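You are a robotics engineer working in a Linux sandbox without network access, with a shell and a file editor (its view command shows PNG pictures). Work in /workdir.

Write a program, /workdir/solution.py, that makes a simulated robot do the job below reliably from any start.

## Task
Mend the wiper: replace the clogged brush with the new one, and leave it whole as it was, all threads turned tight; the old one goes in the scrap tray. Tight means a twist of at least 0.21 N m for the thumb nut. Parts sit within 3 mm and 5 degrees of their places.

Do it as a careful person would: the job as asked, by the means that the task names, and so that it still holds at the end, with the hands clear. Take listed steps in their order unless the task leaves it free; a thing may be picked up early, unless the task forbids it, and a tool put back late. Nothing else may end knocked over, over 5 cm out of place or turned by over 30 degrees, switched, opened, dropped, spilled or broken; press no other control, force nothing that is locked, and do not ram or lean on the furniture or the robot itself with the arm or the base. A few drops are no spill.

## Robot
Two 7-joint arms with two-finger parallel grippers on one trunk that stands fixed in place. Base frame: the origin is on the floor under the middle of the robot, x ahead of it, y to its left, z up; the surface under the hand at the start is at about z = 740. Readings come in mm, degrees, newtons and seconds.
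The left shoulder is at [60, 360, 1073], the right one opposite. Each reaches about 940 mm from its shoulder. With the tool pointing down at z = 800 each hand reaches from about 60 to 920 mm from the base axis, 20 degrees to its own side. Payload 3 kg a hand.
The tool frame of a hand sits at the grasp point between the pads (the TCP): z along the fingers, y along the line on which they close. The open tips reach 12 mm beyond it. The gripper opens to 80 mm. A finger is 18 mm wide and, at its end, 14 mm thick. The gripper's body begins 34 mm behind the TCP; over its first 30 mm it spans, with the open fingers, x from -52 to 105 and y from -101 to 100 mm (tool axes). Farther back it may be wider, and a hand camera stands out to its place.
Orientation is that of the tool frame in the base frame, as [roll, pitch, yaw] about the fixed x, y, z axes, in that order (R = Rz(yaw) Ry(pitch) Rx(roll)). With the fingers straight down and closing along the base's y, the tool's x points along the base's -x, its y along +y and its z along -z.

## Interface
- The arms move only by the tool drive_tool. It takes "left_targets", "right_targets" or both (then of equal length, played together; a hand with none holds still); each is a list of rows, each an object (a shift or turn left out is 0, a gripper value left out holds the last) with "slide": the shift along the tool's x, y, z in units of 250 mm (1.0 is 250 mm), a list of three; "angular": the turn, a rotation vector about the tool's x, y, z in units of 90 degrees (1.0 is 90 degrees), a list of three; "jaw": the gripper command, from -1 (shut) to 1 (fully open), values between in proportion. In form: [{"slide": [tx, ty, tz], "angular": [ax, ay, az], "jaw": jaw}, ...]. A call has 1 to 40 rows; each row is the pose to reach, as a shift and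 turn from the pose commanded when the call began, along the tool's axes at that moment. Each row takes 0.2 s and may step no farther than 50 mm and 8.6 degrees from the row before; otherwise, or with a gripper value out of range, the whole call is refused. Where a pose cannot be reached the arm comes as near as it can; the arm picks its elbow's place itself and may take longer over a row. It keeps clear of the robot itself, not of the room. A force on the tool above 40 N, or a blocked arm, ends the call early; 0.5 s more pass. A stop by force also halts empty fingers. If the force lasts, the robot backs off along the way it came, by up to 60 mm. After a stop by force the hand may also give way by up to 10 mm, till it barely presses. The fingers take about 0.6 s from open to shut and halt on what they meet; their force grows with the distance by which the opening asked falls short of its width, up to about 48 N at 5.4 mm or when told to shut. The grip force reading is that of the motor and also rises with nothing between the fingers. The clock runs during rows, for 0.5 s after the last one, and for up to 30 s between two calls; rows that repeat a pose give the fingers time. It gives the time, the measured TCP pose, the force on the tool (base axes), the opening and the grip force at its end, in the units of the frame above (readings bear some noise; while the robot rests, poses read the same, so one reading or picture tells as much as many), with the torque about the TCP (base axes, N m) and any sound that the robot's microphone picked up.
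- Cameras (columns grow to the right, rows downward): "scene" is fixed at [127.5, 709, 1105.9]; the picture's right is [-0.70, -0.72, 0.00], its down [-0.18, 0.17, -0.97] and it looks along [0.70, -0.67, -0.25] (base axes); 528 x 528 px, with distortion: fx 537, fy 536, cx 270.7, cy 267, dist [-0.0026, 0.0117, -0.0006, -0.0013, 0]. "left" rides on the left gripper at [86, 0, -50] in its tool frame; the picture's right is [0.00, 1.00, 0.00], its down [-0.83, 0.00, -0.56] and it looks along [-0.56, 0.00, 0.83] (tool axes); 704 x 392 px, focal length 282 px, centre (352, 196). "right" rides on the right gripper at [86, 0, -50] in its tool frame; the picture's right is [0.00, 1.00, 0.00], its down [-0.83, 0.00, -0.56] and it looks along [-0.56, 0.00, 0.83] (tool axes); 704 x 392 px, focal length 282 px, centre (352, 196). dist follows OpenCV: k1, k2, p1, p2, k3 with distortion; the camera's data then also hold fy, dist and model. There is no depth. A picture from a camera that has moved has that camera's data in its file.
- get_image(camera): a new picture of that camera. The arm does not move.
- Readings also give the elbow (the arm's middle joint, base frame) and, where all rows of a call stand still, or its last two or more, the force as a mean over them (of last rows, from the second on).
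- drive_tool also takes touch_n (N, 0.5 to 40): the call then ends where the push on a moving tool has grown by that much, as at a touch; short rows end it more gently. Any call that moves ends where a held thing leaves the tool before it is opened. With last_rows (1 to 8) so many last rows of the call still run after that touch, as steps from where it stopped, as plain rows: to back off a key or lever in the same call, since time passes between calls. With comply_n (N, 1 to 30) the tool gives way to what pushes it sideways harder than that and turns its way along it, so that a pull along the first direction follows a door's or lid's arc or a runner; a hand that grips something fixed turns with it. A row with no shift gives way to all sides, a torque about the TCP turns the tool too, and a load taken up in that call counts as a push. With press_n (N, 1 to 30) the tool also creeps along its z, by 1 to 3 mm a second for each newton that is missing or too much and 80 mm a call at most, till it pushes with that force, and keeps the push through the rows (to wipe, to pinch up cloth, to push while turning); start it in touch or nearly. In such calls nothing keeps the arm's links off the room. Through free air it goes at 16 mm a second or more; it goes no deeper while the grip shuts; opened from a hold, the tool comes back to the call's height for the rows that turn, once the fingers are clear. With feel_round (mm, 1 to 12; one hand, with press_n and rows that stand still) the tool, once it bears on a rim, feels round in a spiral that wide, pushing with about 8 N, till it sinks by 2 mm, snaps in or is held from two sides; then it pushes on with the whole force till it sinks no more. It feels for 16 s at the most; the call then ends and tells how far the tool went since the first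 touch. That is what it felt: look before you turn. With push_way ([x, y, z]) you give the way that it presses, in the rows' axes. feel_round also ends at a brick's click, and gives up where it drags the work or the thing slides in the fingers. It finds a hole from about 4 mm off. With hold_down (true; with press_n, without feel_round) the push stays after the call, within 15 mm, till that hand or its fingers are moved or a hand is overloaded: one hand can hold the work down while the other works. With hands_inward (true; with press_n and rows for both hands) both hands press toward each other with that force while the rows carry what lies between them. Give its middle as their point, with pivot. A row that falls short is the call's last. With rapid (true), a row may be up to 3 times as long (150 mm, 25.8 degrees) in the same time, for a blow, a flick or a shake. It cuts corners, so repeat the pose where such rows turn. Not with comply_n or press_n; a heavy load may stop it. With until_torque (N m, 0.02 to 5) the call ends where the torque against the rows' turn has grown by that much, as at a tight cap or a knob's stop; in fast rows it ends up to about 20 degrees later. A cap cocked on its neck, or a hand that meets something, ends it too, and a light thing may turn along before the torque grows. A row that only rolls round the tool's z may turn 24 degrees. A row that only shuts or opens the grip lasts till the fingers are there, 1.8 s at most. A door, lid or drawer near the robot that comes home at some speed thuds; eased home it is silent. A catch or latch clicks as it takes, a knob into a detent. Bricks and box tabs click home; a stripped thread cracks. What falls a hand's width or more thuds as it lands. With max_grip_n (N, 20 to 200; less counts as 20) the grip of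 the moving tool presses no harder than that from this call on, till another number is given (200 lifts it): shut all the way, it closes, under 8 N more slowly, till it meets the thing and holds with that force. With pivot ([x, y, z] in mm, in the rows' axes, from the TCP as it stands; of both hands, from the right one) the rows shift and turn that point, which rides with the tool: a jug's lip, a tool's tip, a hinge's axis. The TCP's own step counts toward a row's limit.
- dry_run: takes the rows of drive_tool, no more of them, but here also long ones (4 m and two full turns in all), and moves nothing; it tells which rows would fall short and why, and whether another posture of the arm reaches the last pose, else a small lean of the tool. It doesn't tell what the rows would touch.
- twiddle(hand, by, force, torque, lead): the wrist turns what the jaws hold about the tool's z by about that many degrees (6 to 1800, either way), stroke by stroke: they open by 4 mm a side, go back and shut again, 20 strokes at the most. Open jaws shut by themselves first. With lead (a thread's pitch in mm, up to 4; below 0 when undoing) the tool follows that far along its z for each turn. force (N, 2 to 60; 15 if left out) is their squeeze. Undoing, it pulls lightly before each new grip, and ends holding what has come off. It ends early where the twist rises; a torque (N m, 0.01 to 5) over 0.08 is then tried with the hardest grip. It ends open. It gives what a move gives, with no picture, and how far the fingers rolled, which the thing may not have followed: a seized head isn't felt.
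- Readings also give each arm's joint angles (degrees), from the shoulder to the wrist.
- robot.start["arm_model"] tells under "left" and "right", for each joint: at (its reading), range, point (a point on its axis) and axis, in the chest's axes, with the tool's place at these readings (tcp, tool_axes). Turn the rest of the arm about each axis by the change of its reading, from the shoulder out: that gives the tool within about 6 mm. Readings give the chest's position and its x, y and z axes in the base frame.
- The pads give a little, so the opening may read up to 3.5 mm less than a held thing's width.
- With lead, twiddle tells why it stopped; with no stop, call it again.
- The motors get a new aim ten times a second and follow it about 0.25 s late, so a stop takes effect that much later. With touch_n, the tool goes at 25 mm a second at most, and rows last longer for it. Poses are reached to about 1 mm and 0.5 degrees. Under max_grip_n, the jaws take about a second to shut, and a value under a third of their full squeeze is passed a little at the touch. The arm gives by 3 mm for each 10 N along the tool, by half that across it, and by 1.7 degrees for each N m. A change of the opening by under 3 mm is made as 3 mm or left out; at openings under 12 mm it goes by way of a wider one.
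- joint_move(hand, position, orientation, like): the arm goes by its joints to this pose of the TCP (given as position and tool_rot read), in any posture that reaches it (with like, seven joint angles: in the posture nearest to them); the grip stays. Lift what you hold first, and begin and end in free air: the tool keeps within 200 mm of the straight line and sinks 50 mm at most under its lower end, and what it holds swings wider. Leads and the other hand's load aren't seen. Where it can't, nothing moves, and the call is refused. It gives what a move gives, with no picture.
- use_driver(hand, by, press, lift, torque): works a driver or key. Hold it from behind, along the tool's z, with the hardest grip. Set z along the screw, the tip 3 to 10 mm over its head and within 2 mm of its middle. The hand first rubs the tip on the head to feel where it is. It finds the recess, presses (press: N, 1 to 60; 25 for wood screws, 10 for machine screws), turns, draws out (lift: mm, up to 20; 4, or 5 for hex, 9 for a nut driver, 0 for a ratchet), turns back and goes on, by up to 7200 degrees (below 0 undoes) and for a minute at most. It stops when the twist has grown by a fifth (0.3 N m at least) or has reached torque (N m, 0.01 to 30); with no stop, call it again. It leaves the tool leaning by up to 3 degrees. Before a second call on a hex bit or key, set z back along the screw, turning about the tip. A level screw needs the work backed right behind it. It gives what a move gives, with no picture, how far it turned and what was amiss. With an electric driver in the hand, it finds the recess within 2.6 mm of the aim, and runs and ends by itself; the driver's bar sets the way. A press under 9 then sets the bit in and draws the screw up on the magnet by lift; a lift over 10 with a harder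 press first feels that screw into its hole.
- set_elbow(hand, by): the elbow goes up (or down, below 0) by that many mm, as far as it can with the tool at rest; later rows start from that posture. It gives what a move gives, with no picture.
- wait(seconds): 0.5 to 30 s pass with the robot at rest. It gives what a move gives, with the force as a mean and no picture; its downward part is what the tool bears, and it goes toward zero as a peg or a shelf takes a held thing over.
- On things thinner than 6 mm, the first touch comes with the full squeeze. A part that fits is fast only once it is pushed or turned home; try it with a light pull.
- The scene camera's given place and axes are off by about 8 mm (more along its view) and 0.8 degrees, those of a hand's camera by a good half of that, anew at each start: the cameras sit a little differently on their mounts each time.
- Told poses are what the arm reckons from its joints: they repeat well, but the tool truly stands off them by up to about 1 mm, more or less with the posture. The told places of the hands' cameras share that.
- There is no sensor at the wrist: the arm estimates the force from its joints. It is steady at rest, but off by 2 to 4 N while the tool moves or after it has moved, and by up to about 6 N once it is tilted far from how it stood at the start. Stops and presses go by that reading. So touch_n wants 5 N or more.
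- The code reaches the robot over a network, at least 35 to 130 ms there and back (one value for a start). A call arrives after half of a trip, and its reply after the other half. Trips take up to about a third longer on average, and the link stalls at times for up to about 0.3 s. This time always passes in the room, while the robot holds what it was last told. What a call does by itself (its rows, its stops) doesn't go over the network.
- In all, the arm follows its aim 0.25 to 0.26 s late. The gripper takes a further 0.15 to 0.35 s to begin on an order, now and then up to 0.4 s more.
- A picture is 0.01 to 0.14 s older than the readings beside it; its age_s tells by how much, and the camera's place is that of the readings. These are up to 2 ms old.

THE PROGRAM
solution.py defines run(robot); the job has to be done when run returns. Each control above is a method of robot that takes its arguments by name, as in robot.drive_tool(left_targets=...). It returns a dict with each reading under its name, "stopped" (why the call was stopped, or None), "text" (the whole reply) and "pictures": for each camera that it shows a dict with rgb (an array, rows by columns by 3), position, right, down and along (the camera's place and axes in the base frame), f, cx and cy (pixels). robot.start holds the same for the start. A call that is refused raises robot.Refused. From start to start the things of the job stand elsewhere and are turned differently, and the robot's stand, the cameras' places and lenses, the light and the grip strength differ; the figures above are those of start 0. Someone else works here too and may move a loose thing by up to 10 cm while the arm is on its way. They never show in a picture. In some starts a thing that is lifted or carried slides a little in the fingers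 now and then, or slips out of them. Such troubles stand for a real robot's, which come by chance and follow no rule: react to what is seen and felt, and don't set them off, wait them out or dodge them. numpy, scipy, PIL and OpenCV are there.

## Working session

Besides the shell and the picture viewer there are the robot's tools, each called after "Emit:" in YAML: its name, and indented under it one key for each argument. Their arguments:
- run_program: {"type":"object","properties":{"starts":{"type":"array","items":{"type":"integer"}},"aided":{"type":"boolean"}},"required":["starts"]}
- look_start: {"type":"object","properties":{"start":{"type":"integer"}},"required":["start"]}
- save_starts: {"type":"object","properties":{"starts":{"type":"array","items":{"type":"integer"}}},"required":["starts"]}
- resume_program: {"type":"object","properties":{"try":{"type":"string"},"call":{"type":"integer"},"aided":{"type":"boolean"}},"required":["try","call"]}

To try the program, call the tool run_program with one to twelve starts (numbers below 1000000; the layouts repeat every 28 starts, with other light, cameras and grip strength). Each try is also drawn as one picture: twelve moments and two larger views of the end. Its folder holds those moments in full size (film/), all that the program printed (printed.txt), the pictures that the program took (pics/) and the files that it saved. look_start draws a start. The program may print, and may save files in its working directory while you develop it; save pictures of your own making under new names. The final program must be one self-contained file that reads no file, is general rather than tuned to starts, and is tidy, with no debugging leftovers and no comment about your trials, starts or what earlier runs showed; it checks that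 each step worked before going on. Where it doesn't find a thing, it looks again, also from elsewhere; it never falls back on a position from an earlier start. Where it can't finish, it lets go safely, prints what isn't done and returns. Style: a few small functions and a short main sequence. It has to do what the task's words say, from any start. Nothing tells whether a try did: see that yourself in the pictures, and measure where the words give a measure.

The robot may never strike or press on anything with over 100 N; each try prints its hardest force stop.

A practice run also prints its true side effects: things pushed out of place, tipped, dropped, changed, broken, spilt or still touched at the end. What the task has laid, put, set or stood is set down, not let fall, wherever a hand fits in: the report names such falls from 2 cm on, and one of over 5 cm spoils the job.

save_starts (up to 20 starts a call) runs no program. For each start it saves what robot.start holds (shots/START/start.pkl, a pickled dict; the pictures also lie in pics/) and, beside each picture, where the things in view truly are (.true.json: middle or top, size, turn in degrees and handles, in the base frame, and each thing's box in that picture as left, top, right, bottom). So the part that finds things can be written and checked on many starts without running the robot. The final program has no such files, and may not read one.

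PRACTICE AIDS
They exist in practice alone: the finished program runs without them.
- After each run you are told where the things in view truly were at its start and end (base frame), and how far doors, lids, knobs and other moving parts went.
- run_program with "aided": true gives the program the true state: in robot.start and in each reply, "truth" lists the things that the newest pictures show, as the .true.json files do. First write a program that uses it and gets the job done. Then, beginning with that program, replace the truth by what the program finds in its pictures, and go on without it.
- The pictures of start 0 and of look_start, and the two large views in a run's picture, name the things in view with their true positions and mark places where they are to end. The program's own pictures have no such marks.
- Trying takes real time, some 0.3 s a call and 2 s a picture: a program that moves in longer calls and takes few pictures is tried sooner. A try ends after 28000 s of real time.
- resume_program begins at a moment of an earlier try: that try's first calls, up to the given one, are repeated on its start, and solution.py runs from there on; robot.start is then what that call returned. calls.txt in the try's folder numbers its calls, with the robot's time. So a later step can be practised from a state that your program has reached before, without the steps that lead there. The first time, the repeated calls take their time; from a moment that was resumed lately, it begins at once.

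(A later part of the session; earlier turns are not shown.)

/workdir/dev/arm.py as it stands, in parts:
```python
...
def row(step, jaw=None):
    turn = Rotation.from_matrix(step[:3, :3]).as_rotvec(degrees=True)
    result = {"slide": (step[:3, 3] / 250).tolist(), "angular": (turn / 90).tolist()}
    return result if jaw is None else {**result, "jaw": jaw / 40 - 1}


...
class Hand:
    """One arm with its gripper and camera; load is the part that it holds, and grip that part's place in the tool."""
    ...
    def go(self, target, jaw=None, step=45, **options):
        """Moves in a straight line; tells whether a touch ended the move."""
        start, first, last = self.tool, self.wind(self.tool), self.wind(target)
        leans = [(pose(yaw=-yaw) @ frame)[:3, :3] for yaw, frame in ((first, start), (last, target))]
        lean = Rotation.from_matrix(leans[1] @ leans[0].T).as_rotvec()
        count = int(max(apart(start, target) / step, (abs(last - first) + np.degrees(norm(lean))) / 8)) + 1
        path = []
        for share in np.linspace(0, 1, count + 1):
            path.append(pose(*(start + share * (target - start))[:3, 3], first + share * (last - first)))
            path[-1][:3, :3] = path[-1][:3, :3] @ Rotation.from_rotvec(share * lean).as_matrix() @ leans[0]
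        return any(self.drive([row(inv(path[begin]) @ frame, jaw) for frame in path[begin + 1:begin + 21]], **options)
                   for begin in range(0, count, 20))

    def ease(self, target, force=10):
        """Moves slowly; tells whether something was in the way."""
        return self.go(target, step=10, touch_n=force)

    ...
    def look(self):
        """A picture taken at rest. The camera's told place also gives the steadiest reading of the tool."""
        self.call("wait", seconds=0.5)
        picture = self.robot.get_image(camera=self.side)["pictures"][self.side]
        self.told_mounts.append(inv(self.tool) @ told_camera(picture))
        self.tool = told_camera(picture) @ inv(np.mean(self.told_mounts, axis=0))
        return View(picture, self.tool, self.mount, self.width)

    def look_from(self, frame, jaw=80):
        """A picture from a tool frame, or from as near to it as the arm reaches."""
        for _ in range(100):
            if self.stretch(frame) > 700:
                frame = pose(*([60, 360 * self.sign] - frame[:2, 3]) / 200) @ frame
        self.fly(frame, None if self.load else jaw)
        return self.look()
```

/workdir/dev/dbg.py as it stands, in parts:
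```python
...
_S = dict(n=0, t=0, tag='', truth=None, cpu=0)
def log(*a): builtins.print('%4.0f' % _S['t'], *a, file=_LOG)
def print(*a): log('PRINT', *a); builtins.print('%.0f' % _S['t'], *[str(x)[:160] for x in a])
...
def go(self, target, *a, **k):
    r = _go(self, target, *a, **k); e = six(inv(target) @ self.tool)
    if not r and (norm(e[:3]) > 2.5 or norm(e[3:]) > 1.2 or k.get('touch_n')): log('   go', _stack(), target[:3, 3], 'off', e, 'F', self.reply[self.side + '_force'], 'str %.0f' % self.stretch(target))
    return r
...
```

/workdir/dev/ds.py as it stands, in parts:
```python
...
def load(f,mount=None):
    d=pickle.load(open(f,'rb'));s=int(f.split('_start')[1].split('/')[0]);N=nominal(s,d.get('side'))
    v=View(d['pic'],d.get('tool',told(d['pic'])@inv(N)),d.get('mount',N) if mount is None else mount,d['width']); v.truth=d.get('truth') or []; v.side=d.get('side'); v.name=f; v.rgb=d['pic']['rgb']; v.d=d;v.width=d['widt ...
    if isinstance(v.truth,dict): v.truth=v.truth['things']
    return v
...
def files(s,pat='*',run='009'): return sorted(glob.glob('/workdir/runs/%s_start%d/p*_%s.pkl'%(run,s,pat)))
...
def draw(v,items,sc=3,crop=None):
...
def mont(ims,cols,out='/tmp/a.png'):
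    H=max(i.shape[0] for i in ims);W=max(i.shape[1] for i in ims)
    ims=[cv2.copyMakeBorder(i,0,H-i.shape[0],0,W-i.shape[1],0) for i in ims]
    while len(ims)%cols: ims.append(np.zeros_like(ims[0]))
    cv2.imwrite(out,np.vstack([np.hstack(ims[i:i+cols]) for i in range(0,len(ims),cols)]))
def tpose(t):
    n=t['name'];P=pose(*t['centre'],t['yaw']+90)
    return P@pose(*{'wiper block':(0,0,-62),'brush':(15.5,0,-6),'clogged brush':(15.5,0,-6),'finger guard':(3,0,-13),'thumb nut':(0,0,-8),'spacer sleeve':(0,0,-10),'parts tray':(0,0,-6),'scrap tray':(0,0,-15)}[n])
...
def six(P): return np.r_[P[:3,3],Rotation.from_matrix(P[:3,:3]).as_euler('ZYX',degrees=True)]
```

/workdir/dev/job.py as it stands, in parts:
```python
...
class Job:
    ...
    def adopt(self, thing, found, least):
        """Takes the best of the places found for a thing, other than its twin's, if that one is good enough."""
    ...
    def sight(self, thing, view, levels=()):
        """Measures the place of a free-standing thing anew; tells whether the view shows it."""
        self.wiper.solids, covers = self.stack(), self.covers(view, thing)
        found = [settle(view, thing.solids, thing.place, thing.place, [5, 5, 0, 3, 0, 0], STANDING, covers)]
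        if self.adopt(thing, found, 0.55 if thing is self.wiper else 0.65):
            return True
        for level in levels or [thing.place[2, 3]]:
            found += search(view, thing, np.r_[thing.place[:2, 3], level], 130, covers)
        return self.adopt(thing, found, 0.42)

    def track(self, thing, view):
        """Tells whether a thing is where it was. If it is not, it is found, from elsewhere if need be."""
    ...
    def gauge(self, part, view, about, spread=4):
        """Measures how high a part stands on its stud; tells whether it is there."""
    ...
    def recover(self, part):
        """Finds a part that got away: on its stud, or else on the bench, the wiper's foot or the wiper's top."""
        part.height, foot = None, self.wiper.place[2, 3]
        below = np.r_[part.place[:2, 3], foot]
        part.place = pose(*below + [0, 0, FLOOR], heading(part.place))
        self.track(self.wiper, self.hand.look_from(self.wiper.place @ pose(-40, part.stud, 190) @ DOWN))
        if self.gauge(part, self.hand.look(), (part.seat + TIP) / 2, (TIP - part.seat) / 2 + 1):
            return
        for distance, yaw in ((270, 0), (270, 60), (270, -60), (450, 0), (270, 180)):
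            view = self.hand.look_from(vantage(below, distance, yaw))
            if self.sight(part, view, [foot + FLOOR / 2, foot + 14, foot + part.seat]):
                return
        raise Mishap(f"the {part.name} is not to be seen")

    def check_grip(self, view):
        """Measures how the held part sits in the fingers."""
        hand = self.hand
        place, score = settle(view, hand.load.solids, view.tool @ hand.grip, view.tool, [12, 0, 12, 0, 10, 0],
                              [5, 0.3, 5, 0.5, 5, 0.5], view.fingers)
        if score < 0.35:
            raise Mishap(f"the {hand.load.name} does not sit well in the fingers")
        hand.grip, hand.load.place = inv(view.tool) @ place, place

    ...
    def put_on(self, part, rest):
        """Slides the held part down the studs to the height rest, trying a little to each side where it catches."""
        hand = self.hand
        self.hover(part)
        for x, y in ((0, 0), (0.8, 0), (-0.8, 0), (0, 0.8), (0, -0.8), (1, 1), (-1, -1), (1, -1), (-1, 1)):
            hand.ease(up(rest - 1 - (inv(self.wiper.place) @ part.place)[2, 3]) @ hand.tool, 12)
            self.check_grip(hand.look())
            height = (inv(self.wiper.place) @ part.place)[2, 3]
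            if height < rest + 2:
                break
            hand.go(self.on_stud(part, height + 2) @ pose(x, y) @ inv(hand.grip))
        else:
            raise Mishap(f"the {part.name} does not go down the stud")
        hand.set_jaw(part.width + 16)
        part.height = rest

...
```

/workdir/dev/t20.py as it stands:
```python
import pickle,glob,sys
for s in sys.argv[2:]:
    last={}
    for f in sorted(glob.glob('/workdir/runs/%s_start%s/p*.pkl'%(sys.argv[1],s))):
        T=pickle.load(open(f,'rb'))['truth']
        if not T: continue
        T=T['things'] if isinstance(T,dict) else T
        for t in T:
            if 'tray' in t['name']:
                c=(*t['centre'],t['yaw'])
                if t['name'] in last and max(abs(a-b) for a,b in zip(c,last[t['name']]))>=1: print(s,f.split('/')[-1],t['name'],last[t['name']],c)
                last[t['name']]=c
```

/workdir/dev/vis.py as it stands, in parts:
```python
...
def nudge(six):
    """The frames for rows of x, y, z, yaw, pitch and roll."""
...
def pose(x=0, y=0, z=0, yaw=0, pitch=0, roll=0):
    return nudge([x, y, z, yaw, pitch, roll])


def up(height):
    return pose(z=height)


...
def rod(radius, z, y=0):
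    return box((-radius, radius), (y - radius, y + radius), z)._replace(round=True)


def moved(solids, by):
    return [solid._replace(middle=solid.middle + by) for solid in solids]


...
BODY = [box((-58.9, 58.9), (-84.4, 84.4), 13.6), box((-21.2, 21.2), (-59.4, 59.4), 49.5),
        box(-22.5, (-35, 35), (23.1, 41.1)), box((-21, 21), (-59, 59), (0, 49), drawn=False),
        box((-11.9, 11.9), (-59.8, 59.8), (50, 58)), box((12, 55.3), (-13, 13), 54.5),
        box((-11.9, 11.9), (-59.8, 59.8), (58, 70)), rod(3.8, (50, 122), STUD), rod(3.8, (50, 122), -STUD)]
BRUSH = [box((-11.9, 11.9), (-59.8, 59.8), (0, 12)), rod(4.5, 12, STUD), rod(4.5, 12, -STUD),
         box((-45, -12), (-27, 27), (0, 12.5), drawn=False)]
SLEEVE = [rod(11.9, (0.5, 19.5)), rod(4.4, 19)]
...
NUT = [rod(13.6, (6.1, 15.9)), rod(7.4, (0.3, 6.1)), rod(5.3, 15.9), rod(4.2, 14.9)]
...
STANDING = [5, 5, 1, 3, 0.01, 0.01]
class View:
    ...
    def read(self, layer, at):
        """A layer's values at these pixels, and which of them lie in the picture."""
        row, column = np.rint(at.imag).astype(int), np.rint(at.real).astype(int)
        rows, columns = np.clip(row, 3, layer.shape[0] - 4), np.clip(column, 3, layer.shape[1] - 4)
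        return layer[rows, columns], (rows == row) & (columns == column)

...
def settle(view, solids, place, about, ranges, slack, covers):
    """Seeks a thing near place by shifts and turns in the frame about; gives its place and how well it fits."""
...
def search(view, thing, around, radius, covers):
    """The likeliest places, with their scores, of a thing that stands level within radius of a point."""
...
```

```bash
cd /workdir/dev && export OMP_NUM_THREADS=1 OPENBLAS_NUM_THREADS=1 && cat > t23.py <<'E'
from ds import *
import re
ims=[]
for s in (37,49,50,43,46,29):
    L=open('/workdir/runs/016_start%d/log.txt'%s).read()
    m=re.findall(r'#(\d+) put_on>hover grip spacer sleeve ([\d.]+) \[(.*?)\]',L)[1]
    v=load(files(s,'*','016')[int(m[0])-1]);g=np.array(m[2].split(),float)
    P=v.tool@nudge(g)@inv(up(16)@pose(pitch=180))
    print(s,m)
    ims.append(draw(v,[(SLEEVE,P,v.fingers)],5,(290,270,420,390)))
mont(ims,3)
E
python t23.py
```

```text
37 ('64', '0.62', ' 1.02 -0.1  -0.39 -0.01  2.61  0.23')
49 ('64', '0.62', ' 0.82  0.18  0.1   0.   -0.85  0.03')
50 ('64', '0.62', ' 0.17  0.1  -0.58  0.   -0.99 -0.03')
43 ('67', '0.63', ' 0.3  -0.26  0.04  0.   -0.58  0.04')
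46 ('58', '0.56', ' 0.    0.18 -0.68  0.    1.58  0.3 ')
29 ('63', '0.59', '-0.21  0.04 -1.51 -0.    2.26 -0.07')
```

View /tmp/a.png

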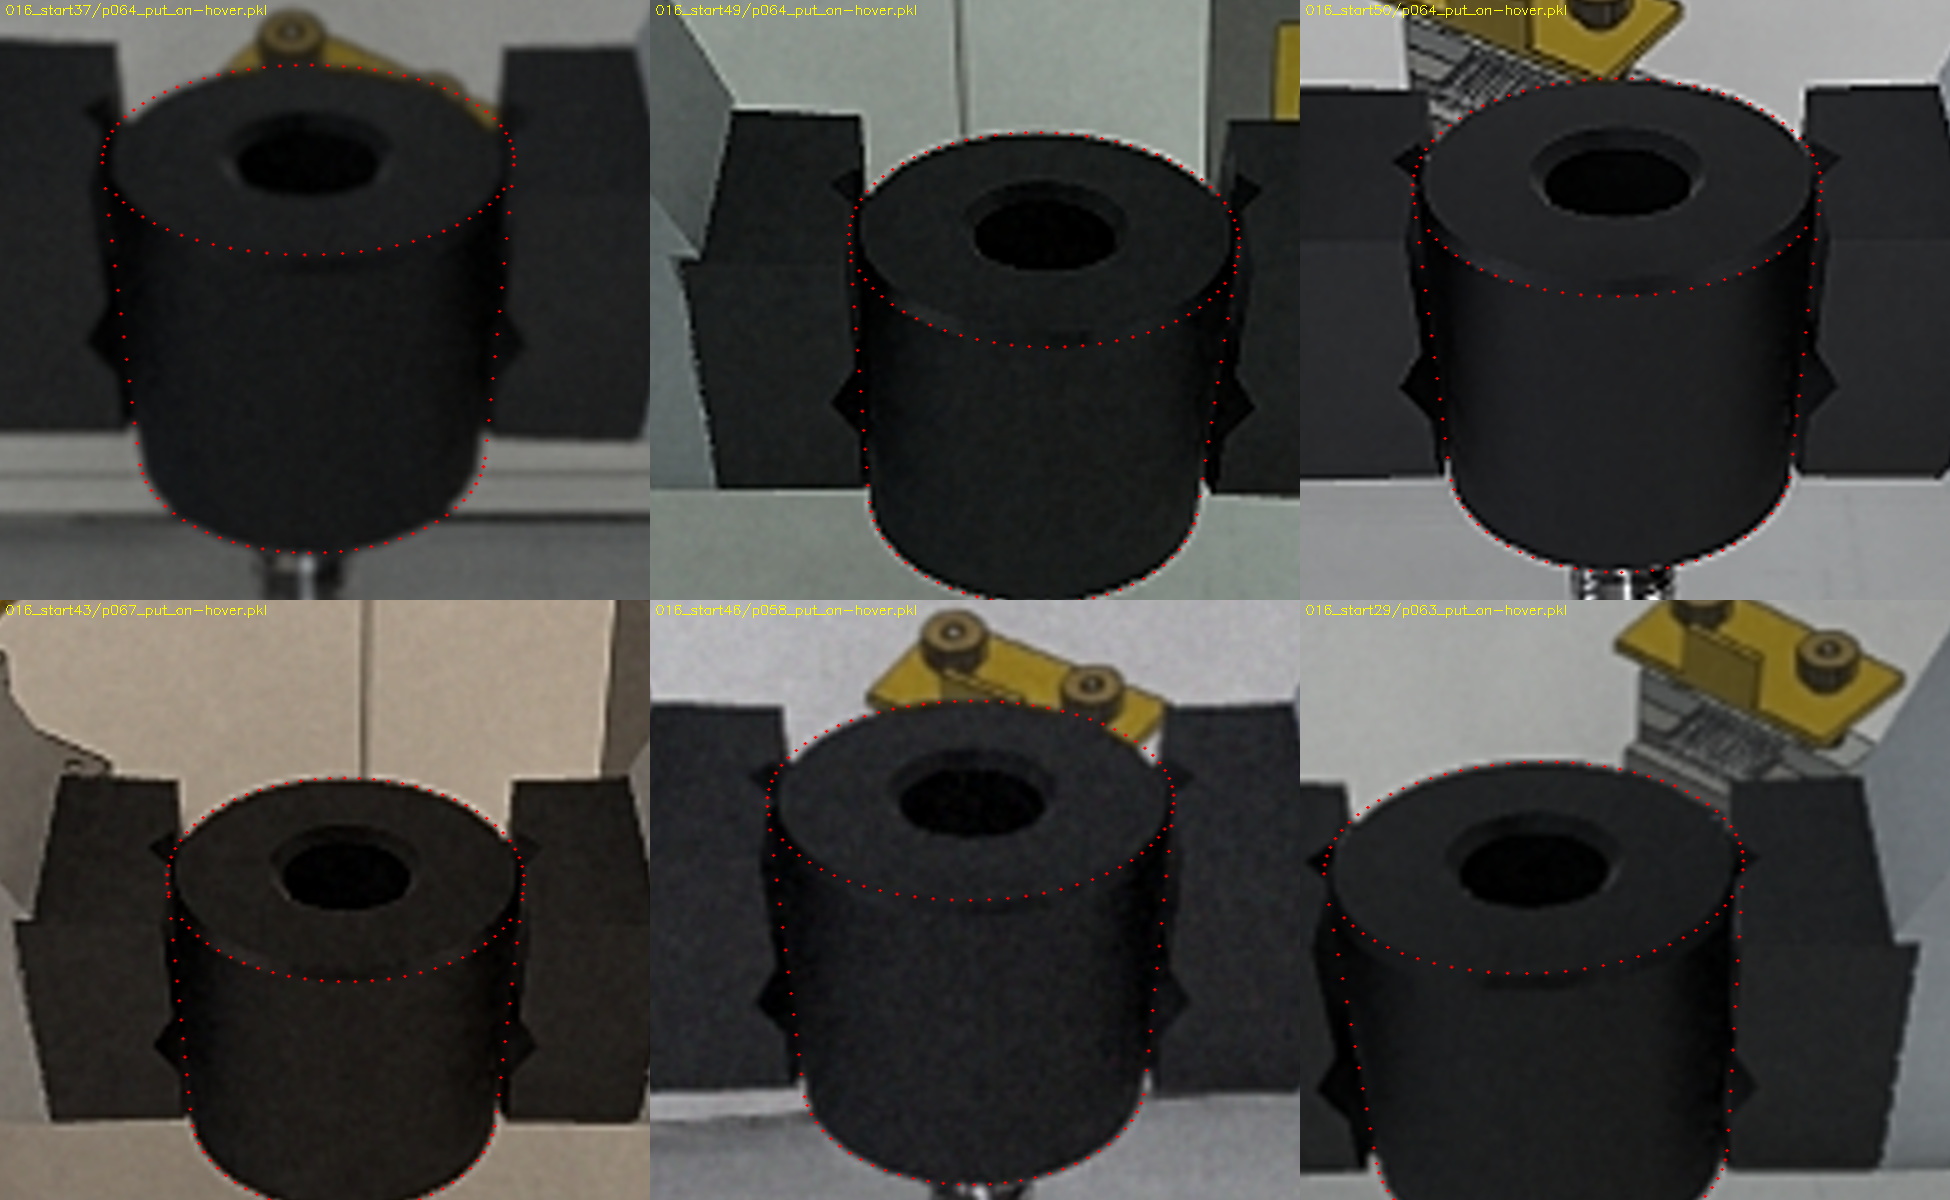

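```bash
cd /workdir/dev && export OMP_NUM_THREADS=1 OPENBLAS_NUM_THREADS=1 && nproc && cat > t24.py <<'E'
from ds import *
import re,sys
from multiprocessing import Pool
DOWN=pose(pitch=180)
def data(name):
  D=[]
  for d in sorted(glob.glob('/workdir/runs/01[56]_start*')):
    if not os.path.exists(d+'/log.txt'): continue
    L=open(d+'/log.txt').read().split('\n');grp=None;touched=False
    for i,l in enumerate(L):
        if '=====' in l: grp=[];touched=False
        m=re.search(r'#(\d+) (\S+) grip (.*?) ([\d.]+) \[(.*?)\] rel \[(.*?)\]',l)
        if not m or name not in m[3]: continue
        if 'hover' not in m[2]: touched=True
        if touched: continue
        w=re.search(r'wiper OK .*err \[(.*?)\]',L[i+1])
        if not w: continue
        f=glob.glob(d+'/p%03d_*'%int(m[1]))[0];v=load(f)
        s=max([t for t in v.truth if t['name']==m[3]],key=lambda t:t['centre'][2])
        v.tp=tpose(s)[:3,3]+np.array(w[1].split(),float); v.g=np.array(m[5].split(),float);v.h=(15 if '015' in d else 16) if 'sleeve' in name else 14.5
        if not grp: D.append(grp)
        if len(grp)<3: grp.append(v)
  return D
def one(a):
    k,sol,slack=a;E=[]
    for v in D[k]:
        P0=v.tool@inv(up(v.h)@DOWN)
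        P,sc=settle(v,sol,P0,v.tool,[12,0,12,0,10,0],slack,v.fingers)
        E.append(np.r_[(P[:3,3]-v.tp)[[0,2]],six(inv(v.tool)@P@up(v.h)@DOWN)[[0,2,4]],sc])
    return np.mean(E,0)
def test(tag,sol,slack=[5,.3,5,.5,5,.5],show=False):
    with Pool(4) as p: E=np.array(p.map(one,[(k,sol,slack) for k in range(len(D))]))
    if show: print(E)
    print(tag,'mean',E.mean(0),'sd',E.std(0),'max %.1f'%abs(E[:,0]).max(),flush=True)
if __name__=='__main__':
    D=data('sleeve');print(len(D))
    test('M0',SLEEVE,show=True)
    test('M0 p',SLEEVE,[5,.3,5,.5,.1,.5])
    test('bore',[rod(11.9,(.5,19.5)),rod(4.3,19.5)])
    test('12',[rod(12,(.5,19.5)),rod(4.3,19.5)])
    test('12 p',[rod(12,(.5,19.5)),rod(4.3,19.5)],[5,.3,5,.5,.1,.5])
    test('12.1',[rod(12.1,(.5,19.5)),rod(4.3,19.5)])
E
time python t24.py
```

```text
1
26
[[-0.03  0.28  0.57 -0.26 -0.85  0.62]
 [ 0.17 -0.09  0.13 -1.22 -1.22  0.6 ]
 [-1.09  0.84  0.48 -1.19 -0.62  0.55]
 [-0.86  0.7   0.68 -1.58 -1.15  0.57]
 [-0.28  0.97  0.5  -0.18 -1.09  0.62]
 [-0.42  0.64  0.51 -0.13 -0.85  0.66]
 [-0.64  0.3   0.58 -0.27 -0.54  0.6 ]
 [ 0.04  0.09  0.84 -0.23 -0.42  0.65]
 [-0.95  0.96  0.31  0.14 -0.9   0.6 ]
 [-0.96  1.15  1.01 -0.99 -0.06  0.6 ]
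 [-1.12  1.61 -0.13 -1.55  2.25  0.6 ]
 [ 0.03  0.2  -0.22  0.02 -0.44  0.6 ]
 [-1.59  1.54  0.9  -0.35  2.55  0.66]
 [-0.55  1.19 -0.13 -1.23  1.98  0.64]
 [-0.44  1.15  0.03 -0.84 -1.2   0.63]
 [-0.42  0.04  0.6  -0.51 -1.05  0.61]
 [-0.08  0.69  0.26  0.05 -0.53  0.65]
 [-0.27  0.05  0.29 -1.3  -0.43  0.61]
 [-0.63  0.83  0.19 -0.58 -1.1   0.64]
 [-0.25  0.84  0.21  0.28 -0.85  0.63]
 [-0.97  1.03  0.1  -0.77  1.79  0.57]
 [-1.02  0.44  0.83 -1.04  2.04  0.61]
 [-1.34  1.15  0.92 -0.09 -0.02  0.65]
 [-0.73  1.13  0.15 -0.68 -1.05  0.64]
 [-0.72  0.93  0.18 -0.58 -0.94  0.66]
 [-1.02  0.25  0.97 -0.73 -1.03  0.67]]
M0 mean [-0.62  0.73  0.41 -0.61 -0.22  0.62] sd [0.45 0.47 0.35 0.53 1.19 0.03] max 1.6
M0 p mean [-0.72  0.77  0.43 -0.65  0.09  0.62] sd [0.49 0.48 0.37 0.52 1.41 0.03] max 1.8
bore mean [-0.37  0.59  0.33 -0.47 -0.81  0.67] sd [0.47 0.44 0.37 0.48 0.69 0.02] max 1.6
12 mean [-0.01  0.37 -0.06 -0.25 -0.72  0.66] sd [0.48 0.45 0.36 0.47 0.68 0.02] max 1.2
12 p mean [-0.26  0.47  0.   -0.35 -0.04  0.66] sd [0.53 0.49 0.4  0.54 1.61 0.02] max 1.5
12.1 mean [ 0.36  0.14 -0.45 -0.02 -0.64  0.66] sd [0.48 0.46 0.37 0.47 0.69 0.03] max 1.3
real	0m42.342s
user	1m12.320s
sys	0m6.796s
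```

```bash
cd /workdir/dev && export OMP_NUM_THREADS=1 OPENBLAS_NUM_THREADS=1 && cat > t25.py <<'E'
import t24
from t24 import *
t24.D=data('sleeve')
test('a',[rod(12,(.5,19.5)),rod(4.3,19.5)],show=True)
test('b',[rod(12,(.7,19.3)),rod(4.3,19.3)])
test('c',[rod(12,(.3,19.7)),rod(4.3,19.7)])
test('d',[rod(12,(.3,19.3)),rod(4.3,19.3)])
test('e',[rod(12,(.7,19.7)),rod(4.3,19.7)])
t24.D=data('nut')
test('nut',NUT)
E
time python t25.py
```

```text
[[ 0.32  0.06  0.18 -0.04 -0.72  0.67]
 [ 0.53 -0.31 -0.27 -1.   -1.08  0.67]
 [-0.63  0.55  0.03 -0.9  -0.69  0.61]
 [-0.47  0.45  0.27 -1.33 -1.09  0.6 ]
 [ 0.07  0.76  0.1   0.03 -0.92  0.67]
 [-0.    0.4   0.08  0.1  -0.82  0.68]
 [-0.2  -0.01  0.13  0.03 -0.51  0.65]
 [ 0.46 -0.22  0.4   0.09 -0.39  0.69]
 [-0.54  0.7  -0.13  0.4  -0.79  0.65]
 [-0.11  0.62  0.37 -0.46 -0.86  0.65]
 [ 0.26  0.86 -0.7  -0.79 -0.58  0.65]
 [ 0.46 -0.09 -0.63  0.31 -0.5   0.65]
 [-1.22  1.35  0.55 -0.16  2.49  0.68]
 [ 0.94  0.45 -0.85 -0.47 -0.72  0.65]
 [ 0.    0.87 -0.43 -0.57 -1.16  0.67]
 [ 0.02 -0.25  0.13 -0.23 -1.    0.66]
 [ 0.44  0.36 -0.18  0.38 -0.78  0.69]
 [ 0.16 -0.25 -0.13 -1.   -0.46  0.66]
 [-0.34  0.62 -0.12 -0.37 -1.06  0.67]
 [ 0.07  0.64 -0.13  0.48 -0.79  0.67]
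 [ 0.54  0.26 -0.58  0.02 -1.12  0.62]
 [ 0.63 -0.38  0.05 -0.18 -1.02  0.64]
 [-0.56  0.69  0.45  0.37 -1.15  0.68]
 [-0.31  0.87 -0.26 -0.42 -1.07  0.67]
 [-0.29  0.64 -0.28 -0.3  -0.84  0.69]
 [-0.38 -0.1   0.35 -0.38 -1.11  0.7 ]]
a mean [-0.01  0.37 -0.06 -0.25 -0.72  0.66] sd [0.48 0.45 0.36 0.47 0.68 0.02] max 1.2
b mean [-0.91  0.97  0.76 -0.85 -0.41  0.65] sd [0.52 0.46 0.41 0.48 0.67 0.03] max 2.4
c mean [ 0.87 -0.22 -0.88  0.34 -0.96  0.67] sd [0.42 0.46 0.35 0.49 0.82 0.02] max 1.5
d mean [-0.    0.57 -0.06 -0.44 -0.72  0.66] sd [0.47 0.44 0.37 0.48 0.68 0.02] max 1.2
e mean [-0.01  0.17 -0.06 -0.05 -0.72  0.66] sd [0.48 0.45 0.37 0.48 0.69 0.02] max 1.3
nut mean [ 0.13  0.1   0.18 -0.59  0.33  0.65] sd [0.38 0.27 0.57 2.13 0.38 0.03] max 0.8
real	0m48.440s
user	1m19.613s
sys	0m7.708s
```

```bash
cd /workdir/dev && export OMP_NUM_THREADS=1 OPENBLAS_NUM_THREADS=1 && cat > t25.py <<'E'
import t24
from t24 import *
t24.D=data('sleeve')
test('f',[rod(12,(.7,19.2)),rod(11.3,20),rod(4.3,19.6)])
test('g',[rod(12,(.6,19.3)),rod(11.4,20),rod(4.3,19.5)])
test('h',[rod(12,(.6,19.3)),rod(11.4,20),rod(4.3,19.5),rod(5.1,20)])
test('i',[rod(12,(.7,19.7)),rod(4.3,19.7),rod(5.2,20.2)])
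E
time python t25.py
```

```text
f mean [-0.3   0.47  0.31 -0.34 -0.99  0.66] sd [0.55 0.74 0.81 0.61 1.72 0.04] max 1.9
g mean [-0.16  0.57  0.36 -0.44 -1.71  0.67] sd [0.57 0.71 0.94 0.72 2.   0.03] max 1.6
h mean [-0.51  0.81  0.56 -0.67 -1.15  0.63] sd [0.69 0.87 1.11 0.85 1.79 0.04] max 2.2
i mean [-0.06  0.21 -0.03 -0.09 -0.65  0.64] sd [0.4  0.4  0.35 0.5  0.27 0.03] max 0.8
real	0m27.133s
user	0m45.288s
sys	0m3.534s
```

```bash
cd /workdir/dev && export OMP_NUM_THREADS=1 OPENBLAS_NUM_THREADS=1 && sed -i 's/^SLEEVE = .*/SLEEVE = [rod(12, (0.7, 19.7)), rod(4.3, 19.7), rod(5.2, 20.2)]/' vis.py && grep -h "wiper OK" ../runs/016*/log.txt | awk '{for(i=1;i<=NF;i++) if($i=="OK"){s=substr($(i+1),2,4); gsub(/]/,"",s); print $3, s}}' | sort | awk '{n[$1]++; t[$1]+=$2; if(!($1 in m)||$2<m[$1])m[$1]=$2} END{for(k in n) print k,n[k],t[k]/n[k],m[k]}'; cat > t26.py <<'E'
from ds import *
ims=[]
for n in (48,49,51):
    v=load(files(43,'*','016')[n-1]);W=pose(745,-50,740)
    sol=BODY+moved(BRUSH,[0,0,70])
    P,sc=settle(v,sol,W,W,[5,5,0,3,0,0],STANDING,v.fingers);print(sc)
    ims.append(draw(v,[(sol,P,v.fingers)],3))
mont(ims,2)
E
python t26.py
```

```text
screw>check_nut>track>sight 98 0.692449 0.64
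survey 8 0.63375 0.59
calibrate>calibrate>track>sight 16 0.679375 0.62
put_on>hover>sight 112 0.692768 0.62
approach>track>sight 48 0.670625 0.48
take>approach>track>sight 50 0.6718 0.46
screw>spin>check_nut>track>sight 96 0.667604 0.61
recover>track>sight 10 0.616 0.43
take>unscrew>spin>check_nut>track>sight 123 0.671626 0.6
put_on>hover>track>sight 55 0.691091 0.56
0.4850185422026625
0.6150985835461209
0.5940108210630632
```

View /tmp/a.png

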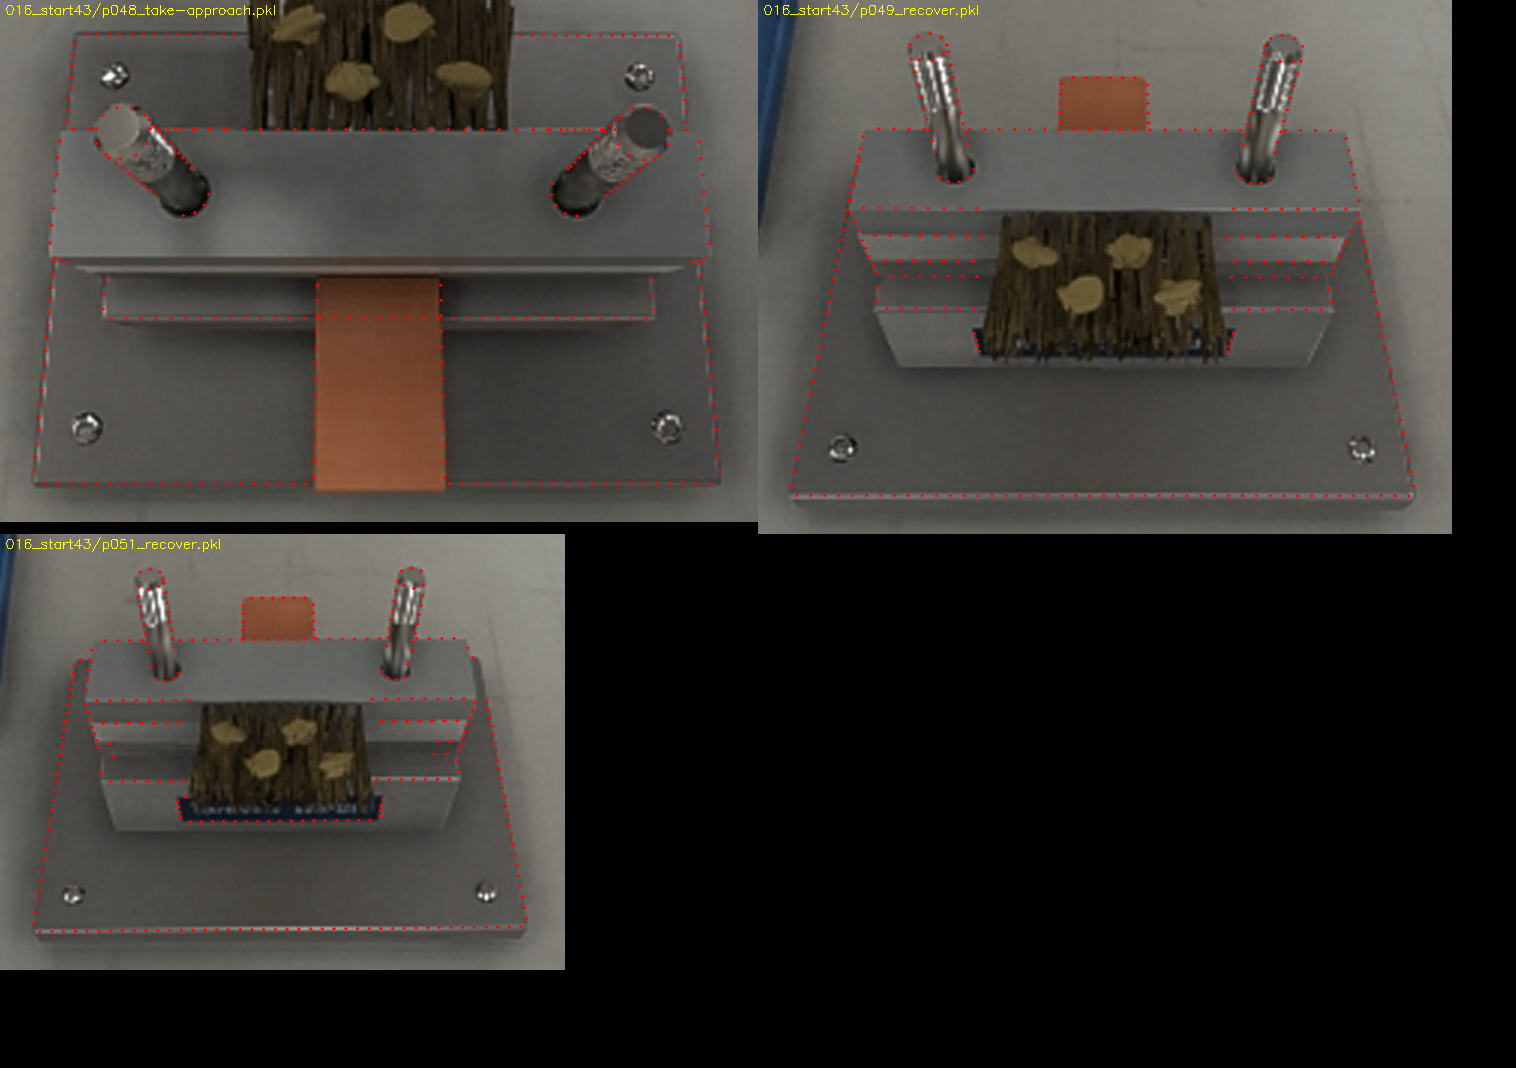

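```bash
cd /workdir/dev && cat > t27.py <<'E'
import re,sys,glob,numpy as np
np.set_printoptions(suppress=True,precision=1,linewidth=200)
for d in sorted(glob.glob('/workdir/runs/%s_start*'%sys.argv[1])):
    try: L=open(d+'/log.txt').read().split('\n')
    except: continue
    for i,l in enumerate(L):
        if re.search(r' no \[',l) and 'wiper no [0.4' not in l and 'wiper no [0.5' not in l: print(d[-10:],re.sub(' +',' ',l)[:100],'->',re.sub(' +',' ',L[i+1])[-110:])
E
python t27.py '01[56]' | grep -v "015_start1 " | cut -c1-230 | head -30; python t20.py 016 29 37 41 43 45 46 49 50; cat ../runs/016_start32/* 2>/dev/null | head -5; ls ../runs | grep 016; free -g | head -2
```

```text
15_start19  696 #93 screw>spin>check_nut>track>sight wiper no [0.19] ->  696 #93 screw>spin>check_nut>track>sight wiper no [0.19]
15_start19  696 #93 screw>spin>check_nut>track>sight wiper no [0.19] -> rew>spin>check_nut>track [753.9 -17.35 915. ] off [-0.44 2.89 1.59 0.27 -0.04 -0.21] F [0.7, 0.3, 2.1] str 703
16_start43  418 #49 recover>track>sight wiper no [0.39] ->  418 #49 recover>track>sight wiper no [0.39 0.17 0.17]
16_start43  418 #49 recover>track>sight wiper no [0.39 0.17 0.17] ->  422 #50 recover>track>sight wiper no [0.43]
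16_start45  467 #55 recover>sight new brush no [0.11] ->  467 #55 recover>sight new brush OK [0.87 0.74 0.53] [831.52 302.72 741.34 7.64] err [ 0.2 -0.4 -2.7]
45 p051_lay.pkl scrap tray (795.0, -300.0, 755.0, -90.0) (795.0, -298.0, 755.0, -90.0)
016_start29
016_start37
016_start41
016_start43
016_start45
016_start46
016_start49
016_start50
               total        used        free      shared  buff/cache   available
Mem:               3           0           2           0           1           3
```

```bash
cd /workdir/dev && python - <<'E'
s=open('job.py').read()
def rep(a,b):
    global s
    assert s.count(a)==1,a
    s=s.replace(a,b)
rep("        return self.adopt(thing, found, 0.42)","        return self.adopt(thing, found, 0.36 if thing is self.wiper else 0.42)")
rep("""        self.track(self.wiper, self.hand.look_from(self.wiper.place @ pose(-40, part.stud, 190) @ DOWN))
        if self.gauge(part, self.hand.look(), (part.seat""","""        view = self.hand.look_from(self.wiper.place @ pose(-40, part.stud, 190) @ DOWN)
        self.sight(self.wiper, view)
        if self.gauge(part, view, (part.seat""")
rep("[12, 0, 12, 0, 10, 0]","[12, 0, 16, 0, 12, 0]")
rep("""        for x, y in ((0, 0), (0.8, 0), (-0.8, 0), (0, 0.8), (0, -0.8), (1, 1), (-1, -1), (1, -1), (-1, 1)):
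            hand.ease(up(rest - 1 - (inv(self.wiper.place) @ part.place)[2, 3]) @ hand.tool, 12)
""","""        for x, y in ((0, 0), (-0.7, 0), (0.7, 0), (0, 0.7), (0, -0.7), (-1.5, 0), (1.5, 0), (0, 1.5), (0, -1.5)):
            hand.go(up(rest - 1 - (inv(self.wiper.place) @ part.place)[2, 3]) @ hand.tool, step=3, touch_n=10)
""")
open('job.py','w').write(s)
s=open('arm.py').read()
s=s.replace("frame in path[begin + 1:begin + 21]], **options)\n                   for begin in range(0, count, 20))","frame in path[begin + 1:begin + 31]], **options)\n                   for begin in range(0, count, 30))")
open('arm.py','w').write(s)
E
grep -n "begin" arm.py
cat > drop.py <<'E'


# ======== drop practice ========
_D = dict(armed=False, t0=None, rng=None)
_drive = Hand.drive
def drive(self, rows, **options):
    if _D['armed'] and self.load:
        if _D['t0'] is None: _D['t0'] = _S['t']; _D['dt'] = _D['rng'].uniform(*((1.0, 3.6) if self.tool[2, 3] < 790 else (1.5, 3.0) if self.tool[2, 3] > 850 and self.load.name == 'thumb nut' else (2.2, 4.5)))
        per = 0.4 if options else 0.2
        k = max(0, int((_D['t0'] + _D['dt'] - _S['t']) / per))
        if k < len(rows):
            part = self.load; _D['armed'] = False
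            rows = [dict(r) for r in rows[:k + 2]]
            for r in rows[k:]: r['jaw'] = (self.width + 6) / 40 - 1
            _drive(self, rows, **options)
            log('DROP', part.name, 'dt %.1f' % _D['dt'], self.tool[:3, 3])
            return _drive(self, [row(np.eye(4), 0)] * 2)
    return _drive(self, rows, **options)
Hand.drive = drive
_persist = Job.persist
def persist(self, step, part):
    if _D['rng'] is None: _D['rng'] = np.random.default_rng(int(abs(self.new.place[0, 3]) * 1000))
    if getattr(part, 'lost', False): return
    _D.update(armed=WANT(step.__name__, part.name), t0=None)
    try: _persist(self, step, part)
    except Mishap as m:
        print('FAILED', step.__name__, part.name, m); part.lost = True
        if step.__name__ == 'install' and part.name != 'thumb nut' or part.height: raise
Job.persist = persist
WANT = lambda step, name: True
E
cat > mk.sh <<'E'
#!/bin/bash
cd /workdir/dev
case "$1" in
final) cat vis.py arm.py job.py > ../solution.py;;
drop) cat vis.py arm.py job.py dbg.py drop.py > ../solution.py;;
*) cat vis.py arm.py job.py dbg.py > ../solution.py;;
esac
python -m py_compile ../solution.py && wc -l ../solution.py
E
```

```text
78:        return any(self.drive([row(inv(path[begin]) @ frame, jaw) for frame in path[begin + 1:begin + 31]], **options)
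79:                   for begin in range(0, count, 30))
```

```bash
cd /workdir/dev && sed -i 's/begin + 31/begin + 21/; s/range(0, count, 30)/range(0, count, 20)/' arm.py && python - <<'E'
import pickle,json
d=pickle.load(open('/workdir/shots/0/start.pkl','rb'))
for side in ('left','right'):
    m=d['arm_model'][side]
    J=m['joints'] if 'joints' in m else m
    print(side,[(j['at'],j['range']) for j in J] if isinstance(J,list) else m)
E
grep -h "OK" ../runs/016*/log.txt | grep -v wiper | sed -E 's/^ *[0-9]+ #[0-9]+ //' | awk '{for(i=1;i<=NF;i++) if($i=="OK"){s=substr($(i+1),2,4); gsub(/]/,"",s); print $1"_"$2"_"$3, s}}' | sort | awk '{n[$1]++; t[$1]+=$2; if(!($1 in m)||$2<m[$1])m[$1]=$2} END{for(k in n) print k,n[k],t[k]/n[k],m[k]}' | sort
```

```text
left {'at': [2.53, -8.01, 3.56, 136.05, 0.63, 51.93, 5.66], 'range': [[-164.0, 164.0], [-99.0, 99.0], [-164.0, 164.0], [6.0, 174.0], [-164.0, 164.0], [-33.0, 179.0], [-209.0, 119.0]], 'point': [[60.0, 360.0, 0.0], [60.0, 360.0, 0.0], [16.0, 361.9, 312.9], [97.3, 353.2, 324.4], [448.7, 317.4, 152.6], [448.7, 317.4, 152.6], [536.3, 308.7, 45.7]], 'axis': [[0.0, 0.0, -1.0], [0.0442, 0.999, 0.0], [0.1391, -0.0062, -0.9903], [0.1055, 0.9944, 0.0086], [-0.7835, 0.0778, 0.6165], [0.0988, 0.9951, 0.0], [-0.0003, 0.0, 1.0]], 'slides': [False, False, False, False, False, False, False], 'tcp': [536.3, 308.7, -54.3], 'tool_axes': [[-1.0, 0.0001, -0.0003], [0.0001, 1.0, 0.0], [0.0003, 0.0, -1.0]]}
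right {'at': [7.79, 5.92, 4.81, 112.86, -0.54, 61.21, 12.87], 'range': [[-164.0, 164.0], [-99.0, 99.0], [-164.0, 164.0], [6.0, 174.0], [-164.0, 164.0], [-33.0, 179.0], [-209.0, 119.0]], 'point': [[60.0, -360.0, 0.0], [60.0, -360.0, 0.0], [92.3, -355.6, 314.3], [172.4, -337.7, 305.8], [539.5, -254.8, 193.4], [539.5, -254.8, 193.4], [625.3, -235.2, 86.5]], 'axis': [[0.0, 0.0, 1.0], [-0.1355, 0.9908, 0.0], [0.1021, 0.014, 0.9947], [-0.2177, 0.976, 0.0086], [0.8548, 0.1949, -0.481], [-0.2221, 0.975, 0.0003], [0.0005, 0.0005, -1.0]], 'slides': [False, False, False, False, False, False, False], 'tcp': [625.4, -235.2, -13.5], 'tool_axes': [[-1.0, 0.0007, -0.0005], [0.0007, 1.0, 0.0005], [0.0005, 0.0005, -1.0]]}
lay>track>sight_clogged_brush 8 0.915 0.9
lay>track>sight_finger_guard 8 0.88125 0.85
lay>track>sight_parts_tray 40 0.84675 0.76
lay>track>sight_scrap_tray 8 0.81625 0.77
lay>track>sight_spacer_sleeve 16 0.833125 0.78
lay>track>sight_thumb_nut 16 0.7675 0.73
let_go>lay>track>sight_parts_tray 7 0.838571 0.79
let_go>lay>track>sight_spacer_sleeve 7 0.815714 0.74
recover>sight_new_brush 1 0.87 0.87
recover>sight_spacer_sleeve 7 0.752857 0.69
survey_new_brush 8 0.66375 0.61
survey_parts_tray 8 0.815 0.73
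survey_scrap_tray 8 0.8525 0.79
survey_spares_tray 8 0.85 0.82
take>approach>track>sight_finger_guard 8 0.88 0.86
take>approach>track>sight_new_brush 9 0.943333 0.93
take>approach>track>sight_spacer_sleeve 23 0.823913 0.76
take>approach>track>sight_thumb_nut 16 0.751875 0.73
```

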